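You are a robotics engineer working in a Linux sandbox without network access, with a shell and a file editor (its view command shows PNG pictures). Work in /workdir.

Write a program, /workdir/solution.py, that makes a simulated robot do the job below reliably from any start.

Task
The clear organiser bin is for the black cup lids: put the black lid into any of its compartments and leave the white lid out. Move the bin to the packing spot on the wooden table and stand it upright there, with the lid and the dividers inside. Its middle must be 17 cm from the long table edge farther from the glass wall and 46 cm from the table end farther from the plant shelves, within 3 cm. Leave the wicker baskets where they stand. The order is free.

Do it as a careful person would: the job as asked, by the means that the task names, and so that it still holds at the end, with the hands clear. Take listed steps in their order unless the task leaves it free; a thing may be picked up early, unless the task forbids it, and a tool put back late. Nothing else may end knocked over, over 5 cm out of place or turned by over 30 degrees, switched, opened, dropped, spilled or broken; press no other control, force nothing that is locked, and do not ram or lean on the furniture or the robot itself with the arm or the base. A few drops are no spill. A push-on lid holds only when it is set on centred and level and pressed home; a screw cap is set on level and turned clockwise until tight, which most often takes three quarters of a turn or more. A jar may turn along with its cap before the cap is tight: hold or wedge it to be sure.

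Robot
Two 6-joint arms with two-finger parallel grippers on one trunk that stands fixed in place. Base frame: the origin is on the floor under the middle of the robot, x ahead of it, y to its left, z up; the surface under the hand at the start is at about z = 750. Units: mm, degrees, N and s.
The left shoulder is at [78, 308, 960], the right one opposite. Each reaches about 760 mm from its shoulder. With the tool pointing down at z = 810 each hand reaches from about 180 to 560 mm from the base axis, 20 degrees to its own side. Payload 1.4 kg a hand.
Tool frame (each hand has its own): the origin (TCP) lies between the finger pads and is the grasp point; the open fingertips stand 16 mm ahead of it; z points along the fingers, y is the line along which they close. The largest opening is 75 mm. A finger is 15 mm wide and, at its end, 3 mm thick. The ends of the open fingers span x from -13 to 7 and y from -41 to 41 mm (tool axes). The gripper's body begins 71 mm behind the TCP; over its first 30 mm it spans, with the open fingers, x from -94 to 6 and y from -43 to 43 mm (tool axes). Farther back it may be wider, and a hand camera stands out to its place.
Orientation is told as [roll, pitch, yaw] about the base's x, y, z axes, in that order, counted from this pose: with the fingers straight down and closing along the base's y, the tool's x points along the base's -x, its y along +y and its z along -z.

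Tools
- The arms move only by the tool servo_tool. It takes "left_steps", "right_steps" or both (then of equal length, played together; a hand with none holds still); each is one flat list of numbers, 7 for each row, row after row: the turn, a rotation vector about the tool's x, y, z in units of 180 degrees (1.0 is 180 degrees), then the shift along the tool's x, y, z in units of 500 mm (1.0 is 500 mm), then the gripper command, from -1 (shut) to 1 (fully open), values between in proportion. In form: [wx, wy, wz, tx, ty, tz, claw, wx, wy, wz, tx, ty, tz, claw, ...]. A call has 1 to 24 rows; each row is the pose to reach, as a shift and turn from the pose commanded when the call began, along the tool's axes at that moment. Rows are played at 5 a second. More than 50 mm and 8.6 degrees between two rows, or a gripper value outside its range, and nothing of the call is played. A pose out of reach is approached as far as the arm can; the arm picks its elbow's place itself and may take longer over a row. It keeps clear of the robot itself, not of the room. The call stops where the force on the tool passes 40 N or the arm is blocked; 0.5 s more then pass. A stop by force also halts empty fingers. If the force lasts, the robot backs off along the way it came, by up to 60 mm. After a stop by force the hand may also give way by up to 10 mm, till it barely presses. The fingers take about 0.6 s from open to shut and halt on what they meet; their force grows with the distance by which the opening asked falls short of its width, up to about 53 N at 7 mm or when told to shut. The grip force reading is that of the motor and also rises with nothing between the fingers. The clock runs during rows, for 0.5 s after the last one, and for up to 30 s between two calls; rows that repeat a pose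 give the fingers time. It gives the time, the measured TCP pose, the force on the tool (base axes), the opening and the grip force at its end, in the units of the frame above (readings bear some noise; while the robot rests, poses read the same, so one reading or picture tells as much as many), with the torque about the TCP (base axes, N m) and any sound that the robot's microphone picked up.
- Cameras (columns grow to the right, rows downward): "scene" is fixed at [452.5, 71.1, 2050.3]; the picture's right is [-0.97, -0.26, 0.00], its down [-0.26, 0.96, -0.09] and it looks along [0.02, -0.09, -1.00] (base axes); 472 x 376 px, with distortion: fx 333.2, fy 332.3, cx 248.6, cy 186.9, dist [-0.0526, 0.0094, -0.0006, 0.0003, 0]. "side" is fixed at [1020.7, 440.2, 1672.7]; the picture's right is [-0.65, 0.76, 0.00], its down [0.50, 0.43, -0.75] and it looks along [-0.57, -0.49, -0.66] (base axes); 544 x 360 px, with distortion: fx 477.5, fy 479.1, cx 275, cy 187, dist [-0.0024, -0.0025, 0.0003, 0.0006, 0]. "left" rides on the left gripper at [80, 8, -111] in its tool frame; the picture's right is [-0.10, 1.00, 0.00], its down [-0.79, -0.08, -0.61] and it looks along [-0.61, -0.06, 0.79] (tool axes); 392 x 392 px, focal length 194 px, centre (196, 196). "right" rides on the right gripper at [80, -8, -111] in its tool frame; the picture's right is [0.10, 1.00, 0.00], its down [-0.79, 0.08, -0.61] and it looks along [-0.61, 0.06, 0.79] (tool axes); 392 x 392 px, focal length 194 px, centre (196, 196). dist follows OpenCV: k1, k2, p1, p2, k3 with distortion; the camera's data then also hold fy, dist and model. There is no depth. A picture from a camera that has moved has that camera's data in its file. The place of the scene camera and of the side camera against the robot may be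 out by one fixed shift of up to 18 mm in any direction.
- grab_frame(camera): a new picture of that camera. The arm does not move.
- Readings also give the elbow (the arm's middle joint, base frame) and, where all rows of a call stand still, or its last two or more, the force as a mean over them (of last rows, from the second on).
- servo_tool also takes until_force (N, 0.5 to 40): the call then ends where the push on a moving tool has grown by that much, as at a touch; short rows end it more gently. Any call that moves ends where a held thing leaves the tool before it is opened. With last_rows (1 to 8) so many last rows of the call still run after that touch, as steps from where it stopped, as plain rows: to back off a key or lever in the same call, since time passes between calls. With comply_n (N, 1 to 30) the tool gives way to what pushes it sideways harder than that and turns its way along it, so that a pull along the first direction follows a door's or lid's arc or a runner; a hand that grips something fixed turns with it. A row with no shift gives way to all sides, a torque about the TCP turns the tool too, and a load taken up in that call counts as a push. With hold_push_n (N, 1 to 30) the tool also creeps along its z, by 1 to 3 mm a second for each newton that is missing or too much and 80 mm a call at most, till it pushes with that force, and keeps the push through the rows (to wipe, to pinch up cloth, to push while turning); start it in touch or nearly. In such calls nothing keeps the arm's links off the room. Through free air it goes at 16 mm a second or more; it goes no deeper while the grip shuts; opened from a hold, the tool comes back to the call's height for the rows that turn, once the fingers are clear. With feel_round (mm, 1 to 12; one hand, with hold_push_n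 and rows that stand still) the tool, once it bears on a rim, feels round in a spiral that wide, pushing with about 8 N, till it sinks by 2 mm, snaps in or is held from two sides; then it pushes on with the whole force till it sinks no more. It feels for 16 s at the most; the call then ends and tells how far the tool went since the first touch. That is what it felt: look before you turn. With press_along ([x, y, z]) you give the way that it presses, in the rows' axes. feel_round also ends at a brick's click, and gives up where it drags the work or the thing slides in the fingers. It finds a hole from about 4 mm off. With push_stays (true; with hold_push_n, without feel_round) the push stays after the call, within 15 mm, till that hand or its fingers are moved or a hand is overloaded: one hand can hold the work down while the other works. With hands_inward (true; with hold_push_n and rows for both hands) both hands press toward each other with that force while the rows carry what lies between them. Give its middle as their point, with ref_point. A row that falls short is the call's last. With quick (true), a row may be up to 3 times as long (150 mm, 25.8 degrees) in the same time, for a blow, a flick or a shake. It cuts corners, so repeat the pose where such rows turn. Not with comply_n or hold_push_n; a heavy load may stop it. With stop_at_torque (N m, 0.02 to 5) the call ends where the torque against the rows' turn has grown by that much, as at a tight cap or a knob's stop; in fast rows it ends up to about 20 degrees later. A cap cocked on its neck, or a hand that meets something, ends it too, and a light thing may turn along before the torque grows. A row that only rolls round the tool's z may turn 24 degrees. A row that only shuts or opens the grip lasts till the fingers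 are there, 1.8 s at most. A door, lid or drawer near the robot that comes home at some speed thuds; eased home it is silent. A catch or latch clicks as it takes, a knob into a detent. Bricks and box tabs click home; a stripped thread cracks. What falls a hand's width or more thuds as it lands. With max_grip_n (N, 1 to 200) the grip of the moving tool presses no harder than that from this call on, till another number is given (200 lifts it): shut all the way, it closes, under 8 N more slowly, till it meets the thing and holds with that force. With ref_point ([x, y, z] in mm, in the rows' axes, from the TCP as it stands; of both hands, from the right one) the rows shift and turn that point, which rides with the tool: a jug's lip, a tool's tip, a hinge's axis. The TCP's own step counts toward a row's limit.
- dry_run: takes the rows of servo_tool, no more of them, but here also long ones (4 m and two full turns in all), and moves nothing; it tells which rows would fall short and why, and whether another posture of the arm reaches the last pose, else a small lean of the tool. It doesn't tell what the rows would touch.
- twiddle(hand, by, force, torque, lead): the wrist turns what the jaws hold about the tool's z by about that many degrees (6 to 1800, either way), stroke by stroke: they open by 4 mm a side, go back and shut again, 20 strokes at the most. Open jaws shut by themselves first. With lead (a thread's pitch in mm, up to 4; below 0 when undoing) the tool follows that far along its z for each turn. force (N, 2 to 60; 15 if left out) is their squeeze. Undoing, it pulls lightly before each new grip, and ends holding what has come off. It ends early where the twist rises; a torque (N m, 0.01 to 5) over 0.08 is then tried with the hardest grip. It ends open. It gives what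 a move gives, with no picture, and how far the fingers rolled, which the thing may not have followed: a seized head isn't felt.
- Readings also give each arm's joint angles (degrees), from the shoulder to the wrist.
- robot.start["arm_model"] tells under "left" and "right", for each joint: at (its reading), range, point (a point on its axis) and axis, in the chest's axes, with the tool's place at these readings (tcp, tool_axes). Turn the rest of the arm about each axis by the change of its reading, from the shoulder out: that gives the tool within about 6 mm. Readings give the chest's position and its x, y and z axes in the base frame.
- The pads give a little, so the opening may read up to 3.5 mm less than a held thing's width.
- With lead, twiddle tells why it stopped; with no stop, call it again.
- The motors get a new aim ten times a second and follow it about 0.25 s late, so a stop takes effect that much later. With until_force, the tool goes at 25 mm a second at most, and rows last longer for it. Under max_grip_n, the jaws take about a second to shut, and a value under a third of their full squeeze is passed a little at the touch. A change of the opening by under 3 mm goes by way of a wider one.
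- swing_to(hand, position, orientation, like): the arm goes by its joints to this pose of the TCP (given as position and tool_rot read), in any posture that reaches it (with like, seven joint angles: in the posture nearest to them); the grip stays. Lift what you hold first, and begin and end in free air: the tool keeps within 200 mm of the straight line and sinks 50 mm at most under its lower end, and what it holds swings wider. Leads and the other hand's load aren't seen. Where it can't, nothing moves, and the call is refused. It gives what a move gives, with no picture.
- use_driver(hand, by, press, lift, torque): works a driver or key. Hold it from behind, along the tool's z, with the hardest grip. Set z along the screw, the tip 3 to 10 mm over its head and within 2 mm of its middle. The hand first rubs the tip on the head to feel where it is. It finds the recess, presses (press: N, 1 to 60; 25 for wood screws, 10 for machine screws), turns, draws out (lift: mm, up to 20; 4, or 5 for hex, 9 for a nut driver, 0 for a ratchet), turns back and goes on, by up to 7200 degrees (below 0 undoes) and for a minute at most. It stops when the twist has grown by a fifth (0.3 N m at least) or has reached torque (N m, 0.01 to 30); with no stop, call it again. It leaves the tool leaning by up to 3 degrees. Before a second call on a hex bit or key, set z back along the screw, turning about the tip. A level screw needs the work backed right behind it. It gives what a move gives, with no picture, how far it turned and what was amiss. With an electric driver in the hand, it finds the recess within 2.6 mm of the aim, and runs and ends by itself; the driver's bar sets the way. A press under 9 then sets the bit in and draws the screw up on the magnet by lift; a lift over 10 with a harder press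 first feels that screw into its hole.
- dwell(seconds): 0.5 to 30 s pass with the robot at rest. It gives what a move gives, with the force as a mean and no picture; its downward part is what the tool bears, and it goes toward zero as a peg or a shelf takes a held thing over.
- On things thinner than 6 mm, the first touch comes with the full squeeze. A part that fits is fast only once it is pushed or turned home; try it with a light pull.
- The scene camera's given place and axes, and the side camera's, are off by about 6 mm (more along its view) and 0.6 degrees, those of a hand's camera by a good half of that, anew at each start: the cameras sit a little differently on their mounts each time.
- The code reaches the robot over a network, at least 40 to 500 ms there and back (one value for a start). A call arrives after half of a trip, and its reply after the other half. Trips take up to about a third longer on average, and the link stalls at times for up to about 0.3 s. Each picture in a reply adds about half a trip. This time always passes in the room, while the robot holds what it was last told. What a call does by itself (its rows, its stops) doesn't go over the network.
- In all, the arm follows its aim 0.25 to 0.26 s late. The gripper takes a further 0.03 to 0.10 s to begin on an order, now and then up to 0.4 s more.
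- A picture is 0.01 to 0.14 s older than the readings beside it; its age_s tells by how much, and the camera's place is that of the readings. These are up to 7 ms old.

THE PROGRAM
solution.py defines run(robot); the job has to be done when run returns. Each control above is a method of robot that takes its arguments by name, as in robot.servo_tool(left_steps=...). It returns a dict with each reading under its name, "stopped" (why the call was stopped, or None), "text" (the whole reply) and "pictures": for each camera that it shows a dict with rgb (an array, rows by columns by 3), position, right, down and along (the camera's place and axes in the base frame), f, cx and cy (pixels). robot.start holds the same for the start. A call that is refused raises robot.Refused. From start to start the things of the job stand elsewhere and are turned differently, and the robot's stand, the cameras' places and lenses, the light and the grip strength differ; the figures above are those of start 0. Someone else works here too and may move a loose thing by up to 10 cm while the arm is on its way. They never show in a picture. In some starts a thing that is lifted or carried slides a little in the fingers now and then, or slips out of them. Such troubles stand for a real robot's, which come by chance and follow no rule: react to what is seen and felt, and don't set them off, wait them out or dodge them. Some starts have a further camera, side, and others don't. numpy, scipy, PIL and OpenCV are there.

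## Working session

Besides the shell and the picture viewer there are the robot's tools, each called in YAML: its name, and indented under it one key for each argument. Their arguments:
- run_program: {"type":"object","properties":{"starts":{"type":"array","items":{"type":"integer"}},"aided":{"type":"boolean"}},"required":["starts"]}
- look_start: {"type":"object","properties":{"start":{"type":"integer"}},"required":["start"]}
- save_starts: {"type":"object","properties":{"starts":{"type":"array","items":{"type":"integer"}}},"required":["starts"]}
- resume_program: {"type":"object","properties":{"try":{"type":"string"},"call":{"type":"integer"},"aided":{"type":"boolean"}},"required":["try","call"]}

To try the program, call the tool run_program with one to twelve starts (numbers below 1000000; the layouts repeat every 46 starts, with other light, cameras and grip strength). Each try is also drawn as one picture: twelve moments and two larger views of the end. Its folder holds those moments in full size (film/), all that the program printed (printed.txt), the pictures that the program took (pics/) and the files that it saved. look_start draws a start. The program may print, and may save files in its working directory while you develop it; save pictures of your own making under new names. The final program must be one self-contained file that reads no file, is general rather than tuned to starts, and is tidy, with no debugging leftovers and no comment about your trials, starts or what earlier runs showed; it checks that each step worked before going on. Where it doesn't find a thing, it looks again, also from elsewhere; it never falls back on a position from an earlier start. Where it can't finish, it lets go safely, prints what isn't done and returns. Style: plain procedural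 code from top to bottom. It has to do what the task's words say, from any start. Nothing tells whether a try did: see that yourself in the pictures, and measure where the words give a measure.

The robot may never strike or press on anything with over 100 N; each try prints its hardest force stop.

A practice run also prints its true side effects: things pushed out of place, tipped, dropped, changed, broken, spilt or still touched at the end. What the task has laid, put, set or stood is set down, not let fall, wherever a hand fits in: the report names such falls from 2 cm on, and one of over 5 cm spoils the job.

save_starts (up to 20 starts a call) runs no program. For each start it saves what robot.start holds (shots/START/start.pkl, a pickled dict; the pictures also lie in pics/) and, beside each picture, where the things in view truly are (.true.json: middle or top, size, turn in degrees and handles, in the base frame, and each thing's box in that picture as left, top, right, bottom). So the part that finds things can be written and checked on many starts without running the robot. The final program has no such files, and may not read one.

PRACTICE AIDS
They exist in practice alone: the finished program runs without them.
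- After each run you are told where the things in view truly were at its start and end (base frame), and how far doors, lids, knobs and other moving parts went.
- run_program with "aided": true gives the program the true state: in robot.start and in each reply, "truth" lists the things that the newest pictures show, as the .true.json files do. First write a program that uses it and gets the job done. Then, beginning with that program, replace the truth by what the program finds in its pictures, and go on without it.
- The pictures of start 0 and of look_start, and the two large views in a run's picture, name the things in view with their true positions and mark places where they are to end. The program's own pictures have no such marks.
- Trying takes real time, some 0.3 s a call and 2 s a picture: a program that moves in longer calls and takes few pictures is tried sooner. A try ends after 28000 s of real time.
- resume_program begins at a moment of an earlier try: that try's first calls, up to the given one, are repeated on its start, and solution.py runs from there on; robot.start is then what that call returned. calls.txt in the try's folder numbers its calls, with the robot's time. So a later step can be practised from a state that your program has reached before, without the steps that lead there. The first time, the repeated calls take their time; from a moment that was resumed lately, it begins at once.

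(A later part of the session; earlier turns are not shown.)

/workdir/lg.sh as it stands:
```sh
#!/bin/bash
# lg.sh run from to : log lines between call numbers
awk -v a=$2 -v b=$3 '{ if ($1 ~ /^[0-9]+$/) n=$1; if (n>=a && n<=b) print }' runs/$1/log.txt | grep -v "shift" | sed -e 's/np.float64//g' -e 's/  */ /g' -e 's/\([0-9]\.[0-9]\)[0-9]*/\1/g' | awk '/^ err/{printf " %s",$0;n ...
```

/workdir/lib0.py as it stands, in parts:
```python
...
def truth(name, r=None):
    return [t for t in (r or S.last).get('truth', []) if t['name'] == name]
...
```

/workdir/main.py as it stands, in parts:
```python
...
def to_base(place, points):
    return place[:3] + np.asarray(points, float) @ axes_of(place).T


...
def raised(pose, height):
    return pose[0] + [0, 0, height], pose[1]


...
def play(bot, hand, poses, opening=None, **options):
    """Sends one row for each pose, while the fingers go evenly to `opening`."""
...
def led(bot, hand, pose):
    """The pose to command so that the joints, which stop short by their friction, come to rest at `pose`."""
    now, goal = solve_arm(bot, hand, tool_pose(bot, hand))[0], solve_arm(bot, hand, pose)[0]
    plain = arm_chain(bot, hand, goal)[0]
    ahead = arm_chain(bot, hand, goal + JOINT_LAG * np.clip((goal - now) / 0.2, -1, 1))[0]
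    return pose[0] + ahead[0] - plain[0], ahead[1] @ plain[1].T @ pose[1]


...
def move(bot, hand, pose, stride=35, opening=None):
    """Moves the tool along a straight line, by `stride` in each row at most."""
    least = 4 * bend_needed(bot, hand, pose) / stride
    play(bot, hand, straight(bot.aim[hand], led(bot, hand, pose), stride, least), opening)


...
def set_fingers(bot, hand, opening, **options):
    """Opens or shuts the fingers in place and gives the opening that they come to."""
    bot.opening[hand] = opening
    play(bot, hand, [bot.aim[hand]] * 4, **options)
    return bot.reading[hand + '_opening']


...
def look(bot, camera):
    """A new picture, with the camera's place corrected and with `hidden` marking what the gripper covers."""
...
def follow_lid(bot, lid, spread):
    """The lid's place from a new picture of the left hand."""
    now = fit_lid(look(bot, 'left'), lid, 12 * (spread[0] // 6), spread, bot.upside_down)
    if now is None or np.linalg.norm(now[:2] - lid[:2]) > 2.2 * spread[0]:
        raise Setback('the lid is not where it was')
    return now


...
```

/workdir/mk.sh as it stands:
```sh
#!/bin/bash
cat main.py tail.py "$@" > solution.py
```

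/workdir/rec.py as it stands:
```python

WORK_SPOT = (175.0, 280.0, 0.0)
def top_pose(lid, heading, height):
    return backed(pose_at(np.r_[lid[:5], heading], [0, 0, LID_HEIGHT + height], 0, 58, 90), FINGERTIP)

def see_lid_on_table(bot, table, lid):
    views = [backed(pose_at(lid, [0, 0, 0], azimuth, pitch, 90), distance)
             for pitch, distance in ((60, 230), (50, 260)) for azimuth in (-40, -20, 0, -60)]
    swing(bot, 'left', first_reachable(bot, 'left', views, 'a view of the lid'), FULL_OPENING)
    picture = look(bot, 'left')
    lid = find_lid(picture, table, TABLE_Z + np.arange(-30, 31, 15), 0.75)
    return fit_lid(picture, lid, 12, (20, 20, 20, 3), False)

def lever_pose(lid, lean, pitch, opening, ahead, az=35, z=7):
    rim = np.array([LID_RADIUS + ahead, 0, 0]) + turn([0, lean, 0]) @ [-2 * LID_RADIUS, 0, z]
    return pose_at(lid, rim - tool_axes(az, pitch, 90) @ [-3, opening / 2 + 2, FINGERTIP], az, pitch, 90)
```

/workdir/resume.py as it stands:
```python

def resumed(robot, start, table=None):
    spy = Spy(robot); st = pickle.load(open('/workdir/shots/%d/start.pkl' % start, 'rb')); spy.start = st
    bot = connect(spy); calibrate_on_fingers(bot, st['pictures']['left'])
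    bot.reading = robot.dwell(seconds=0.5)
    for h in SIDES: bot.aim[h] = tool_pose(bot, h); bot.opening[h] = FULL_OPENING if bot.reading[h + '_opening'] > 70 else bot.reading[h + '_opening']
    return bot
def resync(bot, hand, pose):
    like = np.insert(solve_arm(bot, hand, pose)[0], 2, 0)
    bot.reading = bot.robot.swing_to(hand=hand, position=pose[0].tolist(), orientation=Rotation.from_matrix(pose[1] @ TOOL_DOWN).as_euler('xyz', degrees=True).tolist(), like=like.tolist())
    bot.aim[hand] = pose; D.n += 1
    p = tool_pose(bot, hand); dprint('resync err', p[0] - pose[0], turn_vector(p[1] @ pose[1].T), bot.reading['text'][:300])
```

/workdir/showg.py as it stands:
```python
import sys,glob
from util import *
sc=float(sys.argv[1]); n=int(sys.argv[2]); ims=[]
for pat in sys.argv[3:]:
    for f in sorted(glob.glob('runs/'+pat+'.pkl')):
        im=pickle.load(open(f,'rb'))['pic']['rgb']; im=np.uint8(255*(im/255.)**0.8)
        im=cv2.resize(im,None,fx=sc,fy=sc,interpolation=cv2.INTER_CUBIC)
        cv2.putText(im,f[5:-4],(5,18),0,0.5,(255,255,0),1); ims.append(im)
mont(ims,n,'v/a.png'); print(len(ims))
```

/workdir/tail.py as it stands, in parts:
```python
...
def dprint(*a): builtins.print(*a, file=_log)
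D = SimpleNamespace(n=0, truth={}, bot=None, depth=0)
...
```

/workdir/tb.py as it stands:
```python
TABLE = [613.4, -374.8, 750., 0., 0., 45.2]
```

```bash
cd /workdir && r=$(ls runs | tail -1); ./lg.sh $r 0 60; python showg.py 0.8 5 "$r/g0[012]*left"
```

```text
 TRUE clear organiser bin [554.0, -55.0, 838.0] yaw -42.0 tilt 0 [750.0, 926.0]
 1 swing_to left [-1.4 1.1 -4.2]
resync err [-1.4 1.1 -4.2] [0.4 0.3 0. ] time: 245.8
left_position: [376.7, 134.5, 860.6]
left_tool_rot: [30.2, 2.4, -89.9]
left_wrist_force: [-0.9, 0.6, -1.5]
left_wrist_torque: [-0.0, -0.0, 0.0]
left_opening: 0.2
left_grasp_force: 32.6
left_joint angles: [42.7, 14.0, 0.0, 124.9, 19.4, 111.6, -52.0]
left_elbow: [121.7, 243.6, 1217.8]
r
 TRUE black [379.0, 135.0, 759.0] yaw 164.0 tilt 0 [750.0, 769.0]
 3 fit_lid [382.8 141.1 748.8 2.2 1.2 -42. ]
 4 250s move left 7 p [325.0, 188.2, 816.4] F [-0.1, -0.6, -0.8] open 14.2 0.0 q [ 35 12 134 24 98 -63]   err [-0.2 2.1 -0.7] [ 0.2 0.1 -0.1]
 TRUE large lidded basket [248.0, 601.0, 797.0] yaw -45.0 tilt 0 [750.0, 845.0]
 TRUE large basket lid [248.0, 601.0, 849.0] yaw -45.0 tilt 0 [845.0, 853.0]
 5 fit_lid [382.9 142.3 747.1 2.3 1.3 -42. ]
 6 253s move left 4 p [328.9, 183.7, 782.5] F [-0.4, 0.4, 2.3] open 14.2 0.1 q [ 35 19 135 16 98 -63]   err [-0.2 -0.2 0.2] [ 0.1 0.1 -0.1]
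 7 fit_lid [381.5 139.6 747.5 2.4 1.1 -42. ]
 8 255s move left 4 p [328.8, 182.3, 768.7] F [-1.7, 1.8, 8.7] open 14.2 0.4 q [ 36 22 136 12 99 -62]   err [-0.2 2.2 5.1] [ 0.5 -0.3 -0.1]
 10 259s move left 11 p [332.7, 177.7, 768.5] F [-8.6, 5.3, 13.0] open 14.6 3.2 q [ 37 30 122 29 100 -60]   err [-39.3 36.4 7.4] [8.5 8. 0.7]
 12 261s run left 3 p [359.6, 154.7, 772.0] F [-1.4, 2.4, -3.2] open 13.9 0.1 q [ 39 28 127 15 103 -59] 
 TRUE black [402.0, 113.0, 759.0] yaw 162.0 tilt 0 [750.0, 769.0]
 TRUE clear organiser bin [556.0, -57.0, 838.0] yaw -42.0 tilt 0 [750.0, 926.0]
 14 dwell [362.2, 151.9, 772.2] [321.2, -448.7, 1018.5]
 16 265s run left 3 p [376.2, 133.3, 791.2] F [5.1, -3.3, -3.0] open 13.9 0.0 q [ 41 24 130 6 106 -60] 
 TRUE black [401.0, 108.0, 759.0] yaw 167.0 tilt 0 [750.0, 769.0]
 18 268s run left 3 p [384.2, 126.3, 803.8] F [3.0, -1.7, -2.4] open 13.9 0.1 q [ 43 22 132 -1 110 -60] 
 20 270s run left 3 p [392.3, 117.1, 815.4] F [4.5, -3.3, -2.3] open 13.9 0.1 q [ 45 22 135 -9 114 -61] 
 22 272s run left 3 p [399.3, 111.9, 822.5] F [-0.4, 0.8, 1.5] open 13.8 0.0 q [ 46 23 136 -17 119 -62] 
 24 274s run left 3 p [411.2, 100.0, 827.2] F [-2.1, 1.4, 1.7] open 13.8 0.0 q [ 47 26 137 -26 122 -65] 
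 TRUE clear organiser bin [565.0, -65.0, 838.0] yaw -41.0 tilt 0 [750.0, 926.0]
 26 277s set_fingers left 4 p [410.9, 100.2, 826.8] F [-1.3, 1.2, 2.5] open 45.2 0.1 q [ 47 26 137 -27 122 -65] 
 TRUE clear organiser bin [572.0, -69.0, 838.0] yaw -40.0 tilt 0 [750.0, 926.0]

12
```

View /workdir/v/a.png

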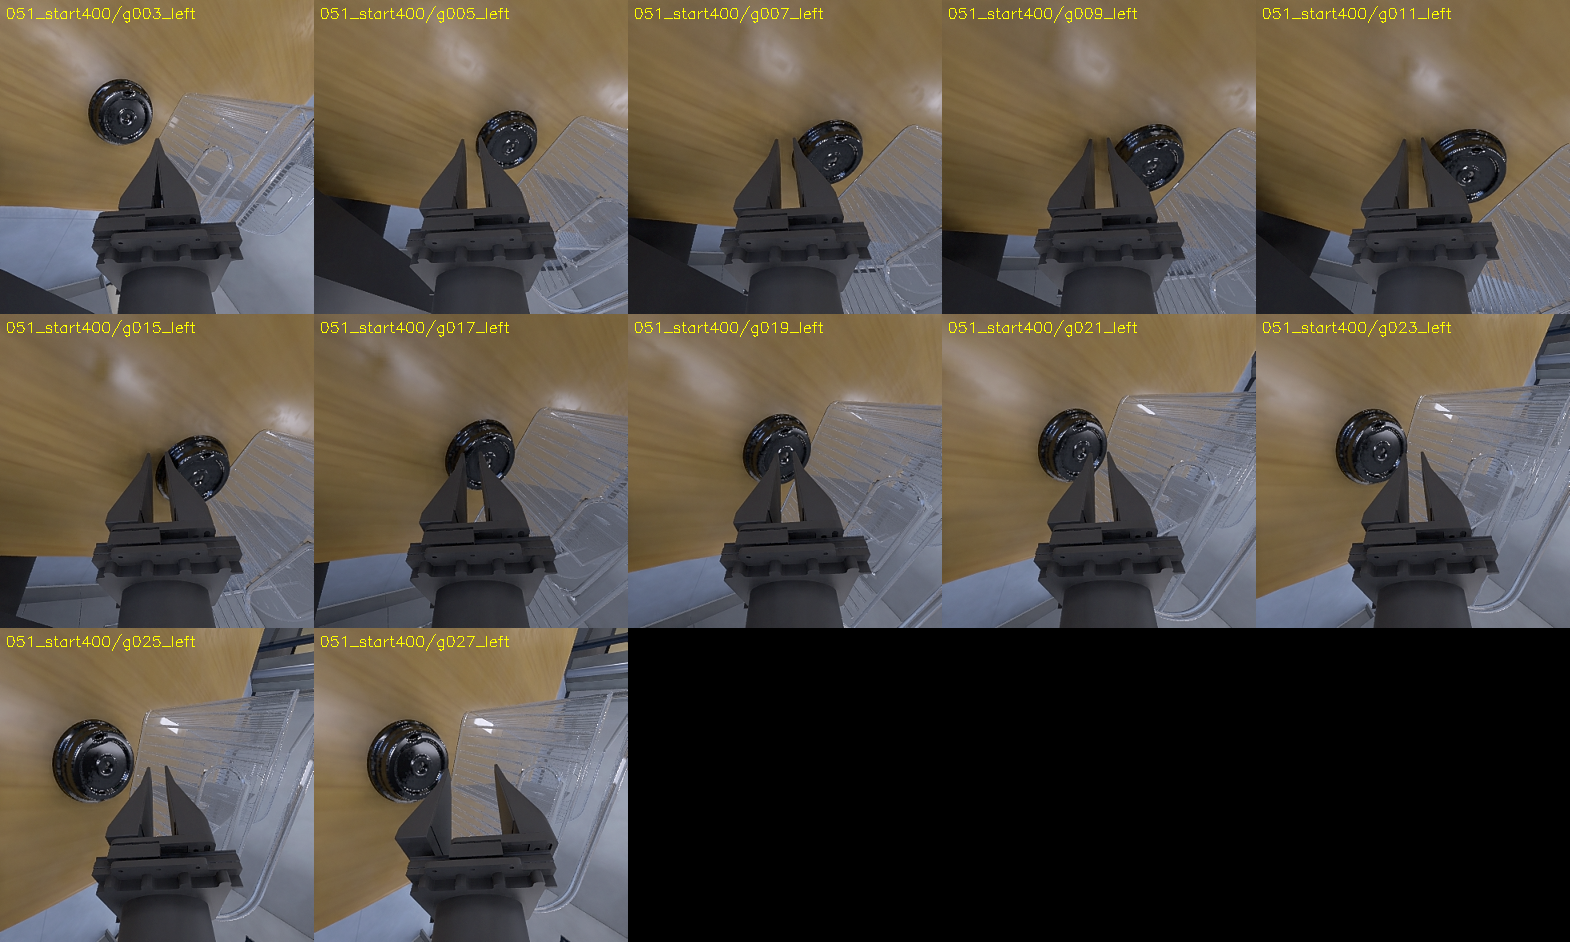

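```bash
cd /workdir && cat > y2.py <<'E'

def run(robot):
    bot = resumed(robot, 400); bot.opening['left'] = 0
    D.truth['white'] = dict(centre=[56, 467, 759])
    table = np.array(TABLE); bot.table_yaw = table[5]
    lid = np.array([383.9, 135., 749.8, 1.7, 1.3, 48 - 90.])
    resync(bot, 'left', raised(bot.aim['left'], 5))
    lid = follow_lid(bot, lid, (12, 12, 8, 2))
    heading = lid[5] + 35
    move(bot, 'left', top_pose(lid, heading, 14), 15)
    lid = follow_lid(bot, lid, (7, 7, 5, 1))
    move(bot, 'left', top_pose(lid, heading, -3), 8)
    lid[:3] = to_base(lid, [40, 0, 0])
    move(bot, 'left', top_pose(lid, heading, -3), 8)
    move(bot, 'left', top_pose(lid, heading, 25), 15)
    lid = follow_lid(bot, lid, (20, 20, 5, 1.5))
    p0 = 48
    move(bot, 'left', raised(lever_pose(lid, 0, p0, 0, -12), 30), 15)
    lid = follow_lid(bot, lid, (7, 7, 5, 1))
    move(bot, 'left', raised(lever_pose(lid, 0, p0, 0, -8), 8), 10)
    lid = follow_lid(bot, lid, (5, 5, 4, 1))
    dprint('MARK', D.n, repr(lid))
    push, more = 14, 12
    move(bot, 'left', lever_pose(lid, 0, p0, 0, -5, z=4), 5)
    look(bot, 'left')
    move(bot, 'left', lever_pose(lid, 0, p0, 0, push, z=6), 4)
    look(bot, 'left')
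    for leans, pitches, w in (((2, 4, 6, 8, 10), (48,) * 5, 0), ((13, 16, 19, 22, 25), (48,) * 5, 0), ((27, 29, 31, 33, 35), (48,) * 5, 20), ((38, 41, 44, 47, 50), (46, 44, 42, 40, 38), 20), ((53, 56, 59, 62), (36, 34, 32, 30), 20)):
        ws = np.linspace(bot.opening['left'], w, len(leans) + 1)[1:]
        play(bot, 'left', [led(bot, 'left', lever_pose(lid, a, p, o, push + more * a / 62, z=5)) for a, p, o in zip(leans, pitches, ws)], w)
        look(bot, 'left')
    set_fingers(bot, 'left', 50)
    look(bot, 'left'); look(bot, 'scene')
E
sed -i "s/, bot.reading\['text'\]\[:300\])/)/" resume.py
./mk.sh resume.py rec.py y2.py tb.py
```

```text
(no output)
```

resume_program:
  try: "049_start400"
  call: 127
  aided: true

```text
start 400: the program ran to its end; ended at 285 s after 30 calls; force stops 0; side effects: organiser is still touched; picture: runs/052_start400/film.png
truly, at the start (base frame, mm): cup lid middle [247.0, 488.0, 863.0], turned -45.0 degrees; clear organiser bin middle [541.0, 122.0, 838.0], turned -45.0 degrees; wooden table top [438.0, 438.0, 750.0], turned -45.0 degrees; large basket lid middle [247.0, 601.0, 849.0], turned -45.0 degrees; large lidded basket middle [247.0, 601.0, 797.0], turned -45.0 degrees; cup lid middle [56.0, 467.0, 759.0], turned -45.0 degrees; medium basket lid middle [163.0, 1039.0, 844.0], turned -45.0 degrees; small lidded basket middle [157.0, 1045.0, 888.0], turned -39.0 degrees; short divider middle [582.0, 78.0, 818.0], turned 45.0 degrees; medium lidded basket middle [163.0, 1039.0, 795.0], turned -45.0 degrees; long divider middle [537.0, 119.0, 818.0], turned -45.0 degrees
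truly, at the end (base frame, mm): cup lid middle [417.0, 106.0, 759.0], turned 164.0 degrees; clear organiser bin middle [576.0, -69.0, 838.0], turned -41.0 degrees; wooden table top [438.0, 438.0, 750.0], turned -45.0 degrees; short divider middle [529.0, -31.0, 818.0], turned 49.0 degrees; long divider middle [572.0, -72.0, 818.0], turned -41.0 degrees; short divider middle [620.0, -109.0, 818.0], turned 49.0 degrees
```

```bash
cd /workdir && r=$(ls runs | tail -1); ./lg.sh $r 0 60 | grep -v basket; python showg.py 0.8 5 "$r/g01[2-9]*left" "$r/g02*left" "$r/g03*left"
```

```text
 TRUE clear organiser bin [554.0, -55.0, 838.0] yaw -42.0 tilt 0 [750.0, 926.0]
 1 swing_to left [-1.2 0.8 -3.8]
resync err [-1.2 0.8 -3.8] [0.4 0.4 0. ]
 TRUE black [379.0, 135.0, 759.0] yaw 164.0 tilt 0 [750.0, 769.0]
 3 fit_lid [382.5 141.3 749.5 2.4 1.2 -42. ]
 4 249s move left 5 p [375.3, 142.8, 796.5] F [-0.4, -1.2, 1.9] open 0.2 32.7 q [ 41 21 136 -2 108 -60]   err [0.2 2.4 0.8] [ 0. -0.2 0.2]
 5 fit_lid [381.4 140.1 749.2 2.5 1.1 -42. ]
 6 252s move left 3 p [377.5, 139.1, 784.3] F [1.4, -0.4, 4.5] open 0.2 32.4 q [ 42 24 136 -6 109 -60]   err [ 3.9 -0.7 5.8] [-0.6 -1.3 0.2]
 7 254s move left 6 p [407.1, 115.0, 784.4] F [-3.8, 4.3, 5.0] open 0.2 32.7 q [ 42 30 126 -1 110 -60]   err [3.8 1.9 7.7] [ 0.7 -1.5 0.5]
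 8 255s move left 3 p [403.0, 114.4, 802.6] F [0.4, 0.5, -2.6] open 0.2 32.2 q [ 42 27 124 5 109 -60]   err [-0.8 2.5 -2.1] [0.8 0.2 0.2]
 TRUE black [412.0, 110.0, 759.0] yaw 165.0 tilt 0 [750.0, 769.0]
 TRUE clear organiser bin [569.0, -65.0, 838.0] yaw -41.0 tilt 0 [750.0, 926.0]
 9 fit_lid [414.1 112.2 749.7 2.3 0.9 -42. ]
 10 260s move left 7 p [357.0, 154.7, 798.4] F [0.8, 1.1, 0.8] open 0.2 32.4 q [ 44 19 149 -20 115 -61]   err [-2. -0.5 -1.4] [ 0.3 0.3 -0.4]
 11 fit_lid [414.5 114.5 750.1 2.1 0.8 -42. ]
 12 262s move left 3 p [362.0, 155.9, 777.1] F [-1.8, 1.0, 2.8] open 0.2 32.9 q [ 44 25 148 -27 115 -62]   err [-0.4 1. -0.7] [ 0.5 0.1 -0.1]
 13 fit_lid [414.8 116. 750.1 2. 0.6 -42. ]
MARK 13 array([414.8, 116. , 750.1, 2. , 0.6, -42. ])
 14 264s move left 3 p [364.8, 154.6, 767.4] F [-1.9, 0.2, 2.2] open 0.2 32.8 q [ 44 28 148 -30 115 -62]   err [0. 0.1 0.8] [ 0.2 -0.1 0.1]
 16 267s move left 5 p [376.6, 145.7, 768.8] F [-3.2, 1.4, 2.6] open 0.2 32.6 q [ 43 29 144 -27 115 -62]   err [-2.3 4. 0.8] [1. 0.1 0.3]
 TRUE black [417.0, 107.0, 759.0] yaw 164.0 tilt 0 [750.0, 769.0]
 18 270s run left 5 p [377.7, 144.0, 779.3] F [-0.9, 1.0, -2.5] open 0.2 32.5 q [ 43 27 143 -22 115 -62] 
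 TRUE black [418.0, 106.0, 765.0] yaw 164.0 tilt 6 [748.0, 781.0]
 20 272s run left 5 p [382.5, 139.8, 799.0] F [-2.3, 2.4, -2.5] open 0.2 32.6 q [ 43 23 140 -14 115 -62] 
 TRUE black [421.0, 103.0, 774.0] yaw 165.0 tilt 19 [744.0, 804.0]
 22 275s run left 5 p [391.2, 123.7, 810.8] F [0.8, 1.4, -1.6] open 20.0 0.1 q [ 44 22 137 -13 114 -61] 
 TRUE black [417.0, 106.0, 759.0] yaw 164.0 tilt 0 [750.0, 769.0]
 24 278s run left 5 p [404.8, 109.4, 824.1] F [0.6, 0.1, 2.6] open 20.0 0.1 q [ 46 24 140 -27 120 -64] 
 26 280s run left 4 p [418.9, 97.6, 831.7] F [-3.3, 1.9, 4.3] open 20.0 0.0 q [ 48 29 139 -39 125 -68] 
 28 283s set_fingers left 4 p [417.2, 99.3, 829.3] F [0.9, -0.2, 0.3] open 50.1 0.0 q [ 48 29 139 -38 125 -68] 
 TRUE clear organiser bin [576.0, -69.0, 838.0] yaw -41.0 tilt 0 [750.0, 926.0]

9
```

View /workdir/v/a.png

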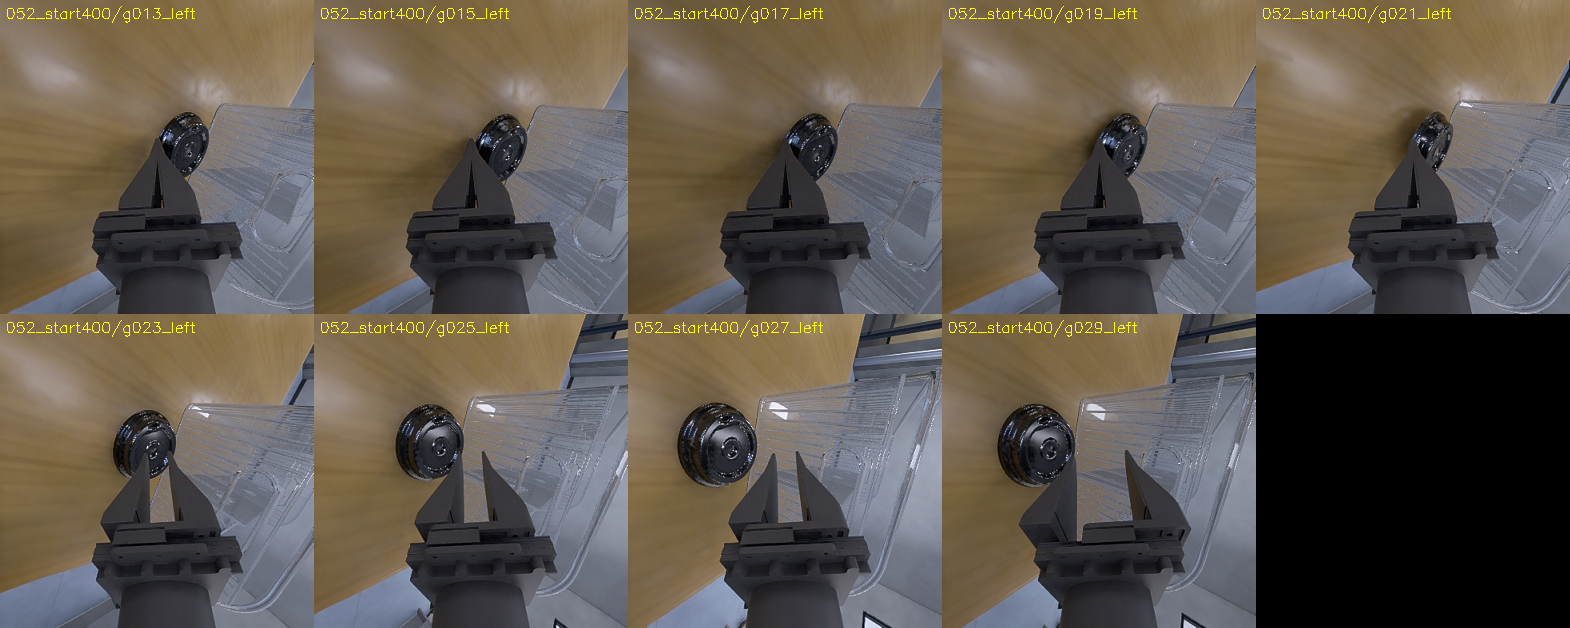

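```bash
cd /workdir; ls; md5sum main.py solution.py; wc -l main.py; ls runs | tail -20
```

```text
bin_best.pkl
bin_best2.pkl
bin_cases.pkl
dbg.py
dev.py
e1.py
e2.py
e3.py
e4.py
e5.py
edge_cases.pkl
lg.sh
lib0.py
main.py
main_v1.py
main_v2.py
main_v3.py
main_v4.py
main_v5.py
main_v6.py
main_v7.py
mk.sh
mont.py
o.txt
pics
rec.py
resume.py
runs
sets.py
shots
show.py
showg.py
solution.py
start0
summ.py
swings.pkl
t1.py
t10.py
t11.py
t12.py
t13.py
t14.py
t15.py
t16.py
t17.py
t18.py
t19.py
t2.py
t20.py
t21.py
t22.py
t23.py
t24.py
t3.py
t30.py
t31.py
t32.py
t33.py
t34.py
t35.py
t36.py
t37.py
t38.py
t39.py
t4.py
t40.py
t41.py
t42.py
t43.py
t44.py
t5.py
t50.py
t51.py
t52.py
t53.py
t54.py
t55.py
t56.py
t57.py
t6.py
t60.py
t61.py
t62.py
t63.py
t64.py
t65.py
t66.py
t67.py
t7.py
t70.py
t71.py
t72.py
t73.py
t74.py
t75.py
t76.py
t77.py
t78.py
t79.py
t8.py
t80.py
t81.py
t82.py
t83.py
t84.py
t85.py
t86.py
t87.py
t9.py
t90.py
t91.py
t92.py
tail.py
tb.py
util.py
v
vis0.py
vis1.py
x1.py
x2.py
x3.py
x4.py
x5.py
x6.py
x7.py
x8.py
x9.py
xc.py
y1.py
y2.py
35f8e9531a8ded5e93ab381f5ea1dde3  main.py
b8c203f52b4e6a64fffedbfae89919f8  solution.py
1079 main.py
046_start410
046_start411
046_start412
046_start413
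047_start414
047_start415
047_start416
047_start417
047_start418
047_start419
047_start420
047_start421
047_start422
047_start423
047_start424
047_start425
049_start400
050_start400
051_start400
052_start400
```

```bash
cd /workdir; sed -n 1,400p main.py
```

```text
"""Stands the organiser bin on the packing spot and puts the black cup lid into it.

The right hand pinches the bin's low front wall and slides the bin over the table. The lid is wider than
the gripper opens, so the left hand pinches it where it overhangs what it lies on.

Lengths are in mm, angles in degrees. A tool pose is a pair (position, axes). The place of a thing is
[x, y, z, tilt about x, tilt about y, yaw]. The table's x runs away from the robot, towards the glass
wall, and its y to the left, towards the plant shelves.
"""
from itertools import product
from types import SimpleNamespace

import cv2
import numpy as np
from scipy.spatial.transform import Rotation

TABLE_Z = 750.0
SPOT = (170.0, 460.0, 0.0)          # from the table's near right corner
EDGE_RIM, END_RIM = 5.0, 10.0       # the table reaches this far beyond the border seen from above

# The bin's bright edges from the middle of its foot, left half; the low wall is at -x.
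BIN_EDGES = [
    [(123.5, 0, 176), (123.5, 167, 176), (115, 188, 176), (94, 196.5, 176), (-48, 196.5, 176), (-69, 196, 169),
     (-93, 194, 146), (-112.5, 189, 116), (-123.5, 172, 74), (-123.5, 0, 74)],
    [(-5, 0, 131), (-5, 185, 131)],
    [(111, 60, 131), (-41, 60, 131), (-72, 60, 129), (-100, 60, 113), (-118, 60, 85)]]
BIN_LEDGE = [(121.5, 0, 154), (121.5, 166, 154), (113, 186, 154), (93, 194, 154), (-70, 194, 154)]
# Their straight, level stretches: middle, axis along which they run, length.
BIN_BARS = [((123.5, 0, 176), 1, 320), ((-123.5, 0, 74), 1, 340), ((-5, 0, 131), 1, 360),
            ((25, 196.5, 176), 0, 140), ((25, -196.5, 176), 0, 140), ((30, 60, 131), 0, 160), ((30, -60, 131), 0, 160)]
BIN_FLOOR = 4.0

LID_RADIUS = 46.7
LID_HEIGHT = 18.5
LID_PROFILE = [(LID_RADIUS, 0), (45, 8), (38.5, LID_HEIGHT)]
COVER_THICKNESS = 8.0
COVER_HEIGHT = 103.0                # of the lidded basket
OVERHANG_DEPTH = 17.0               # how far the lid's middle is to lie behind the cover's edge for the pinch
FIRST_DEPTH, GRIP_DEPTH = 9.0, 28.0  # how far the lid reaches behind the TCP when pinched and when carried
CARRY_PITCH = 36.0                  # up to this the lid rests on the lower finger even if the grip gives
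RELEASE_PITCH = 52.0                # of the hand when it stands the lid in the bin
LAST_PITCH, LAST_LEAN = 60.0, 35.0  # of the hand and of the lid when that leaves the finger
LOOSE_OPENING = 30.0

PLATE_FRONT = 165.0                 # of the plate that carries the arms
FULL_OPENING = 75.0
FINGERTIP = 16.0
# Outlines of the open fingertips as the left hand's camera sees them, in the tool's axes.
FINGER_OUTLINES = [
    [(6, -48.2, -13.1), (6, -44.5, 4.4), (6, -42, 16.3), (6, -38.2, 16.3), (-1, -37.5, 13.6), (-3.2, -37.5, 12.7),
     (-10.3, -37.5, 5.7)],
    [(-15.1, 37.5, 2.6), (-7.3, 37.5, 12.2), (-2.1, 37.5, 16.5), (6, 38.2, 16.3), (6, 41.3, 16.3), (6, 43.7, 2.4),
     (6, 45.9, -8.5), (6, 52.7, -25.1)]]
WRIST = np.array([-44.0, 0, -166])  # where the last two joints' axes meet, in the tool's axes
STRAIGHT_ELBOW = 20.0
JOINTS = [0, 1, 3, 4, 5, 6]         # the entries of a joint reading that move
JOINT_LAG = np.array([0.2, 0.38, 0.37, 0.3, 0.25, 0.22])
TOOL_DOWN = np.diag([-1.0, 1.0, -1.0])
SIDES = {'left': 1, 'right': -1}
VIEW_AXES = ('right', 'down', 'along')


class Setback(Exception):
    """A step did not work; the job goes on from a fresh look."""


# ---------------------------------------------------------------- geometry

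def turn(vector):
    return cv2.Rodrigues(np.radians(np.array(vector, float)))[0]


def turn_vector(axes):
    return np.degrees(Rotation.from_matrix(axes).as_rotvec())


def yawed(angle):
    return turn([0, 0, angle])


def tool_axes(azimuth, pitch, roll=0):
    """Axes of a tool that points `pitch` below level. With a roll of 90 one finger is above the other."""
    return yawed(azimuth) @ turn([0, pitch - 90, 0]) @ TOOL_DOWN @ yawed(roll)


def axes_of(place):
    return turn([place[3], place[4], 0]) @ yawed(place[5])


def to_base(place, points):
    return place[:3] + np.asarray(points, float) @ axes_of(place).T


def to_local(place, points):
    return (np.asarray(points, float) - place[:3]) @ axes_of(place)


def pose_at(place, point, azimuth, pitch, roll=0):
    return to_base(place, point), axes_of(place) @ tool_axes(azimuth, pitch, roll)


def raised(pose, height):
    return pose[0] + [0, 0, height], pose[1]


def backed(pose, distance):
    return pose[0] - distance * pose[1][:, 2], pose[1]


def points_along(lines, step):
    """Evenly spaced points on polylines, and the directions there."""
    points, directions = [], []
    for line in lines:
        for a, b in zip(np.array(line, float), np.array(line[1:], float)):
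            length = np.linalg.norm(b - a)
            count = max(1, round(length / step))
            points += [a + (b - a) * (k + 0.5) / count for k in range(count)]
            directions += [(b - a) / length] * count
    return np.array(points), np.array(directions)


# ---------------------------------------------------------------- arms

def connect(robot):
    bot = SimpleNamespace(robot=robot, reading=robot.start, aim={}, opening={}, mount={}, table_yaw=0.0,
                          camera_shift={name: np.zeros(3) for name in ('left', 'right', 'scene')}, finger_match=0.0,
                          lid_source=None, upside_down=False, holds_bin=False,
                          undone='the table was not found, so nothing was moved')
    for hand in SIDES:
        position, axes = bot.aim[hand] = tool_pose(bot, hand)
        bot.opening[hand] = FULL_OPENING
        picture = robot.start['pictures'][hand]
        bot.mount[hand] = dict(picture, position=(picture['position'] - position) @ axes,
                               **{name: picture[name] @ axes for name in VIEW_AXES})
    return bot


def tool_pose(bot, hand):
    axes = Rotation.from_euler('xyz', bot.reading[hand + '_tool_rot'], degrees=True).as_matrix() @ TOOL_DOWN
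    return np.array(bot.reading[hand + '_position'], float), axes


def arm_chain(bot, hand, angles):
    """The tool's pose at these joint angles, and a point on each joint's axis with its direction."""
    model = bot.robot.start['arm_model'][hand]
    axes, origin = np.eye(3), np.array(bot.robot.start['chest position'], float)
    points, directions = [], []
    for angle, joint in zip(angles, JOINTS):
        point, direction = np.array(model['point'][joint]), np.array(model['axis'][joint])
        points.append(axes @ point + origin)
        directions.append(axes @ direction)
        step = turn(direction * (angle - model['at'][joint]))
        origin, axes = origin + axes @ (point - step @ point), axes @ step
    pose = axes @ model['tcp'] + origin, axes @ np.array(model['tool_axes']).T
    return pose, np.array(points), np.array(directions)


def shoulder(bot, hand):
    return arm_chain(bot, hand, np.zeros(6))[1][0]


def solve_arm(bot, hand, pose):
    """Joint angles for a pose and their least distance from a limit, which is -1 for a pose out of reach."""
    low, high = np.array(bot.robot.start['arm_model'][hand]['range'])[JOINTS].T
    low[2] = STRAIGHT_ELBOW
    wrist = pose[0] + pose[1] @ WRIST - shoulder(bot, hand)
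    angles = np.array([-SIDES[hand] * np.degrees(np.arctan2(wrist[1], wrist[0])), 25, 90, 20, 90, 0])
    for _ in range(50):
        (position, axes), points, directions = arm_chain(bot, hand, angles)
        error = np.r_[pose[0] - position, 200 * np.radians(turn_vector(pose[1] @ axes.T))]
        if np.linalg.norm(error) < 0.05:
            return angles, min((angles - low).min(), (high - angles).min())
        jacobian = np.vstack([np.cross(directions, position - points).T, 200 * directions.T])
        step = np.degrees(np.linalg.solve(jacobian.T @ jacobian + 20 * np.eye(6), jacobian.T @ error))
        angles = np.clip(angles + step * min(1, 20 / np.abs(step).max()), low, high)
    return angles, -1


def joint_path(bot, hand, pose, count):
    """The tool's poses on the way to `pose` when all joints turn evenly."""
    start, goal = solve_arm(bot, hand, bot.aim[hand])[0], solve_arm(bot, hand, pose)[0]
    return [arm_chain(bot, hand, angles)[0] for angles in np.linspace(start, goal, count)]


def steps(bot, hand, poses, openings):
    """The argument that gives servo_tool or dry_run one row for each pose."""
    position, axes = bot.aim[hand]
    rows = [[*turn_vector(axes.T @ pose[1]) / 180, *(pose[0] - position) @ axes / 500, 2 * opening / FULL_OPENING - 1]
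            for pose, opening in zip(poses, openings)]
    return {hand + '_steps': np.ravel(rows).tolist()}


def reachable(bot, hand, poses, margin=4):
    """Whether the arm can go through these poses, with room at its joints' limits and clear of the robot itself."""
    if any(solve_arm(bot, hand, pose)[1] < margin for pose in poses):
        return False
    path = joint_path(bot, hand, poses[0], 8)[1:] + poses[1:]
    return 'fall short' not in bot.robot.dry_run(**steps(bot, hand, path, [bot.opening[hand]] * len(path)))['text']


def first_reachable(bot, hand, poses, purpose, margin=4):
    for pose in poses:
        if reachable(bot, hand, [pose], margin):
            return pose
    raise Setback(f'the {hand} hand cannot reach {purpose}')


def play(bot, hand, poses, opening=None, **options):
    """Sends one row for each pose, while the fingers go evenly to `opening`."""
    last = bot.opening[hand] if opening is None else opening
    openings = np.linspace(bot.opening[hand], last, len(poses) + 1)[1:]
    for first in range(0, len(poses), 24):
        part = slice(first, first + 24)
        bot.reading = bot.robot.servo_tool(**steps(bot, hand, poses[part], openings[part]), **options)
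        bot.aim[hand], bot.opening[hand] = poses[part][-1], openings[part][-1]
        if bot.reading['stopped'] or 'out of reach' in bot.reading['text']:
            bot.aim[hand] = tool_pose(bot, hand)
            raise Setback(f'the {hand} hand stopped: {bot.reading["stopped"] or "out of reach"}')


def straight(start, end, stride, least=1):
    rotation = turn_vector(start[1].T @ end[1])
    count = int(np.ceil(max(1, least, np.linalg.norm(end[0] - start[0]) / stride, np.linalg.norm(rotation) / 7.5)))
    return [(start[0] + (end[0] - start[0]) * k / count, start[1] @ turn(rotation * k / count))
            for k in range(1, count + 1)]


def led(bot, hand, pose):
    """The pose to command so that the joints, which stop short by their friction, come to rest at `pose`."""
    now, goal = solve_arm(bot, hand, tool_pose(bot, hand))[0], solve_arm(bot, hand, pose)[0]
    plain = arm_chain(bot, hand, goal)[0]
    ahead = arm_chain(bot, hand, goal + JOINT_LAG * np.clip((goal - now) / 0.2, -1, 1))[0]
    return pose[0] + ahead[0] - plain[0], ahead[1] @ plain[1].T @ pose[1]


def bend_needed(bot, hand, pose):
    """How far the shoulder or the elbow has to turn for this pose. A stretched arm sways if that goes fast."""
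    angles, margin = solve_arm(bot, hand, pose)
    if margin < 0:
        raise Setback(f'a pose is out of reach of the {hand} hand')
    return np.abs(angles - solve_arm(bot, hand, bot.aim[hand])[0])[:3].max()


def move(bot, hand, pose, stride=35, opening=None):
    """Moves the tool along a straight line, by `stride` in each row at most."""
    least = 4 * bend_needed(bot, hand, pose) / stride
    play(bot, hand, straight(bot.aim[hand], led(bot, hand, pose), stride, least), opening)


def swing(bot, hand, pose, opening=None):
    """Moves through free air by turning all joints evenly."""
    poses = joint_path(bot, hand, pose, 2 + int(bend_needed(bot, hand, pose) / 6))
    while any(len(straight(a, b, 42)) > 1 for a, b in zip(poses, poses[1:])):
        poses = joint_path(bot, hand, pose, len(poses) + 1)
    play(bot, hand, straight(bot.aim[hand], poses[0], 42)[:-1] + poses, opening)


def set_fingers(bot, hand, opening, **options):
    """Opens or shuts the fingers in place and gives the opening that they come to."""
    bot.opening[hand] = opening
    play(bot, hand, [bot.aim[hand]] * 4, **options)
    return bot.reading[hand + '_opening']


def rise(bot, hand, height=1000.0):
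    """Lifts the hand straight up, leaning the tool outwards where the wrist needs it."""
    position, axes = tool_pose(bot, hand)
    if position[2] < height - 20:
        outwards = position - shoulder(bot, hand)
        hinge = np.array([outwards[1], -outwards[0], 0]) / np.hypot(*outwards[:2])
        poses = [(np.r_[position[:2], height], turn(hinge * lean) @ axes) for lean in (0, 10, 20, 30, -10, -20, -30)]
        move(bot, hand, first_reachable(bot, hand, poses, 'a place above the things', 0.5), 25)


def park(bot, hand):
    """Brings the hand up and to its own side, out of the scene camera's way.

    Rows are relative, so the move ends with an absolute one, which cancels what they have drifted.
    """
    azimuth = bot.table_yaw + 75 * SIDES[hand]
    pose = np.r_[shoulder(bot, hand)[:2], 1020] + yawed(azimuth) @ [300, 0, 0], tool_axes(azimuth, 75)
    if np.linalg.norm(pose[0] - bot.aim[hand][0]) > 1:
        rise(bot, hand)
        swing(bot, hand, pose, FULL_OPENING)
        orientation = Rotation.from_matrix(pose[1] @ TOOL_DOWN).as_euler('xyz', degrees=True)
        bot.reading = bot.robot.swing_to(hand=hand, position=pose[0].tolist(), orientation=orientation.tolist(),
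                                         like=list(bot.reading[hand + '_joint angles']))
        bot.aim[hand] = pose


# ---------------------------------------------------------------- pictures

def project(picture, points):
    offset = np.asarray(points, float) - picture['position']
    depth = offset @ picture['along']
    depth = np.where(depth > 1, depth, np.nan)
    x, y = offset @ picture['right'] / depth, offset @ picture['down'] / depth
    if 'dist' in picture:
        k1, k2, p1, p2, k3 = picture['dist']
        r2 = x * x + y * y
        radial = 1 + r2 * (k1 + r2 * (k2 + r2 * k3))
        x, y = (x * radial + 2 * p1 * x * y + p2 * (r2 + 2 * x * x),
                y * radial + 2 * p2 * x * y + p1 * (r2 + 2 * y * y))
    return np.stack([picture['cx'] + picture['f'] * x, picture['cy'] + picture.get('fy', picture['f']) * y], -1)


def on_level(picture, pixels, z):
    """Where the rays of these pixels meet the height z."""
    fx, fy = picture['f'], picture.get('fy', picture['f'])
    matrix = np.array([[fx, 0, picture['cx']], [0, fy, picture['cy']], [0, 0, 1]])
    flat = cv2.undistortPoints(np.float64(pixels).reshape(-1, 1, 2), matrix, np.float64(picture.get('dist', [0] * 5)))
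    rays = flat[:, :, 0] * picture['right'] + flat[:, :, 1] * picture['down'] + picture['along']
    return picture['position'] + rays * (z - picture['position'][2]) / np.minimum(rays[:, 2:], -1e-3)


def hand_mask(mount, opening):
    """The pixels of a hand's camera that the gripper itself covers."""
    finger = np.array([(7, 0, 17), (7, 5, 17), (-4, 0, 17), (-16, 0, 3), (-50, 0, -55), (7, 0, -72), (7, 29, -62),
                       (7, 29, -72)]) + [0, opening / 2, 0]
    body = [(x, y, z) for x in (7, -94) for y in (-52, 52) for z in (-66, -130)]
    mask = np.zeros(mount['rgb'].shape[:2], np.uint8)
    for part in (finger, finger * [1, -1, 1], body):
        cv2.fillConvexPoly(mask, cv2.convexHull(np.int32(project(mount, part))), 1)
    return cv2.dilate(mask, np.ones((7, 7))) > 0


def steady_picture(bot, hand):
    """A picture of a hand's camera, taken again while the arm still sways."""
    for _ in range(5):
        position, axes = tool_pose(bot, hand)
        picture = bot.robot.grab_frame(camera=hand)['pictures'][hand]
        if np.linalg.norm(picture['position'] - position - axes @ bot.mount[hand]['position']) < 2.2:
            break
        bot.reading = bot.robot.dwell(seconds=0.7)
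    return picture


def look(bot, camera):
    """A new picture, with the camera's place corrected and with `hidden` marking what the gripper covers."""
    if camera == 'scene':
        picture = bot.robot.grab_frame(camera=camera)['pictures'][camera]
        return dict(picture, position=picture['position'] + bot.camera_shift[camera],
                    hidden=np.zeros(picture['rgb'].shape[:2], bool))
    picture = steady_picture(bot, camera)
    if camera == 'left' and bot.opening[camera] == FULL_OPENING:
        calibrate_on_fingers(bot, picture)
    mount = dict(bot.mount[camera], position=bot.mount[camera]['position'] + bot.camera_shift[camera])
    return dict(picture, position=picture['position'] + tool_pose(bot, camera)[1] @ bot.camera_shift[camera],
                hidden=hand_mask(mount, bot.reading[camera + '_opening']))


def look_towards(bot, hand, point):
    """A wide view of the table from a hand held high, in the direction of `point`."""
    heading = point - shoulder(bot, hand)
    azimuth = np.degrees(np.arctan2(heading[1], heading[0]))
    position = np.r_[shoulder(bot, hand)[:2], 1100] + yawed(azimuth) @ [250, 0, 0]
    poses = [(position, tool_axes(azimuth, pitch)) for pitch in (68, 62, 56)]
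    swing(bot, hand, first_reachable(bot, hand, poses, 'a view of the table'), 0)
    return look(bot, hand)


def shade(picture, channel):
    """The logarithm of one colour, so that contrasts do not depend on the light; NaN where hidden."""
    image = np.log(cv2.GaussianBlur(picture['rgb'][..., channel].astype(np.float32), (0, 0), 0.7) + 25)
    return np.where(picture.get('hidden', False), np.float32(np.nan), image)


def sample(image, pixels):
    table = np.nan_to_num(pixels, nan=-99).astype(np.float32).reshape(-1, pixels.shape[-2], 2)
    values = cv2.remap(image, table, None, cv2.INTER_LINEAR, borderMode=cv2.BORDER_CONSTANT, borderValue=np.nan)
    return values.reshape(pixels.shape[:-1])


def across(directions):
    return directions[..., ::-1] * [1, -1] / np.linalg.norm(directions, axis=-1, keepdims=True)


def fit_outline(outline, response, guess, spread, reaches, least, shifts=(0,)):
    """Moves a model onto the edges of a picture.

    outline(values) gives the model's pixels and their normals, response(pixels, normals) tells how much the
    picture looks like the edge there, and `spread` how far each value may be from its guess. One fit begins at
    each of the `shifts` from the guess. Gives the best one's values, and for each of its points whether it lies
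    on an edge and whether it is in view.
    """
    guess, stiffness, fits = np.array(guess, float), 1 / np.square(spread), []
    for shift in shifts:
        values = guess + shift
        for reach in reaches:
            pixels, normals = outline(values)
            offsets = np.linspace(-reach, reach, 33)
            strength = response(pixels[:, None] + offsets[:, None] * normals[:, None], normals[:, None])
            in_view = np.isfinite(strength[:, len(offsets) // 2])
            strength = np.nan_to_num(strength) * (1 - 0.3 * (offsets / reach) ** 2)
            found, gaps = in_view & (strength.max(1) > least), offsets[strength.argmax(1)]
            jacobian = np.nan_to_num([np.sum((outline(values + step)[0] - pixels) * normals, 1) / 0.01
                                      for step in 0.01 * np.eye(len(values))]).T
            change = np.zeros(len(values))
            for sharpness in range(1, 7):
                weights = found / (1 + ((gaps - jacobian @ change) / max(0.5, reach / sharpness)) ** 2) ** 2 / 1.5
```

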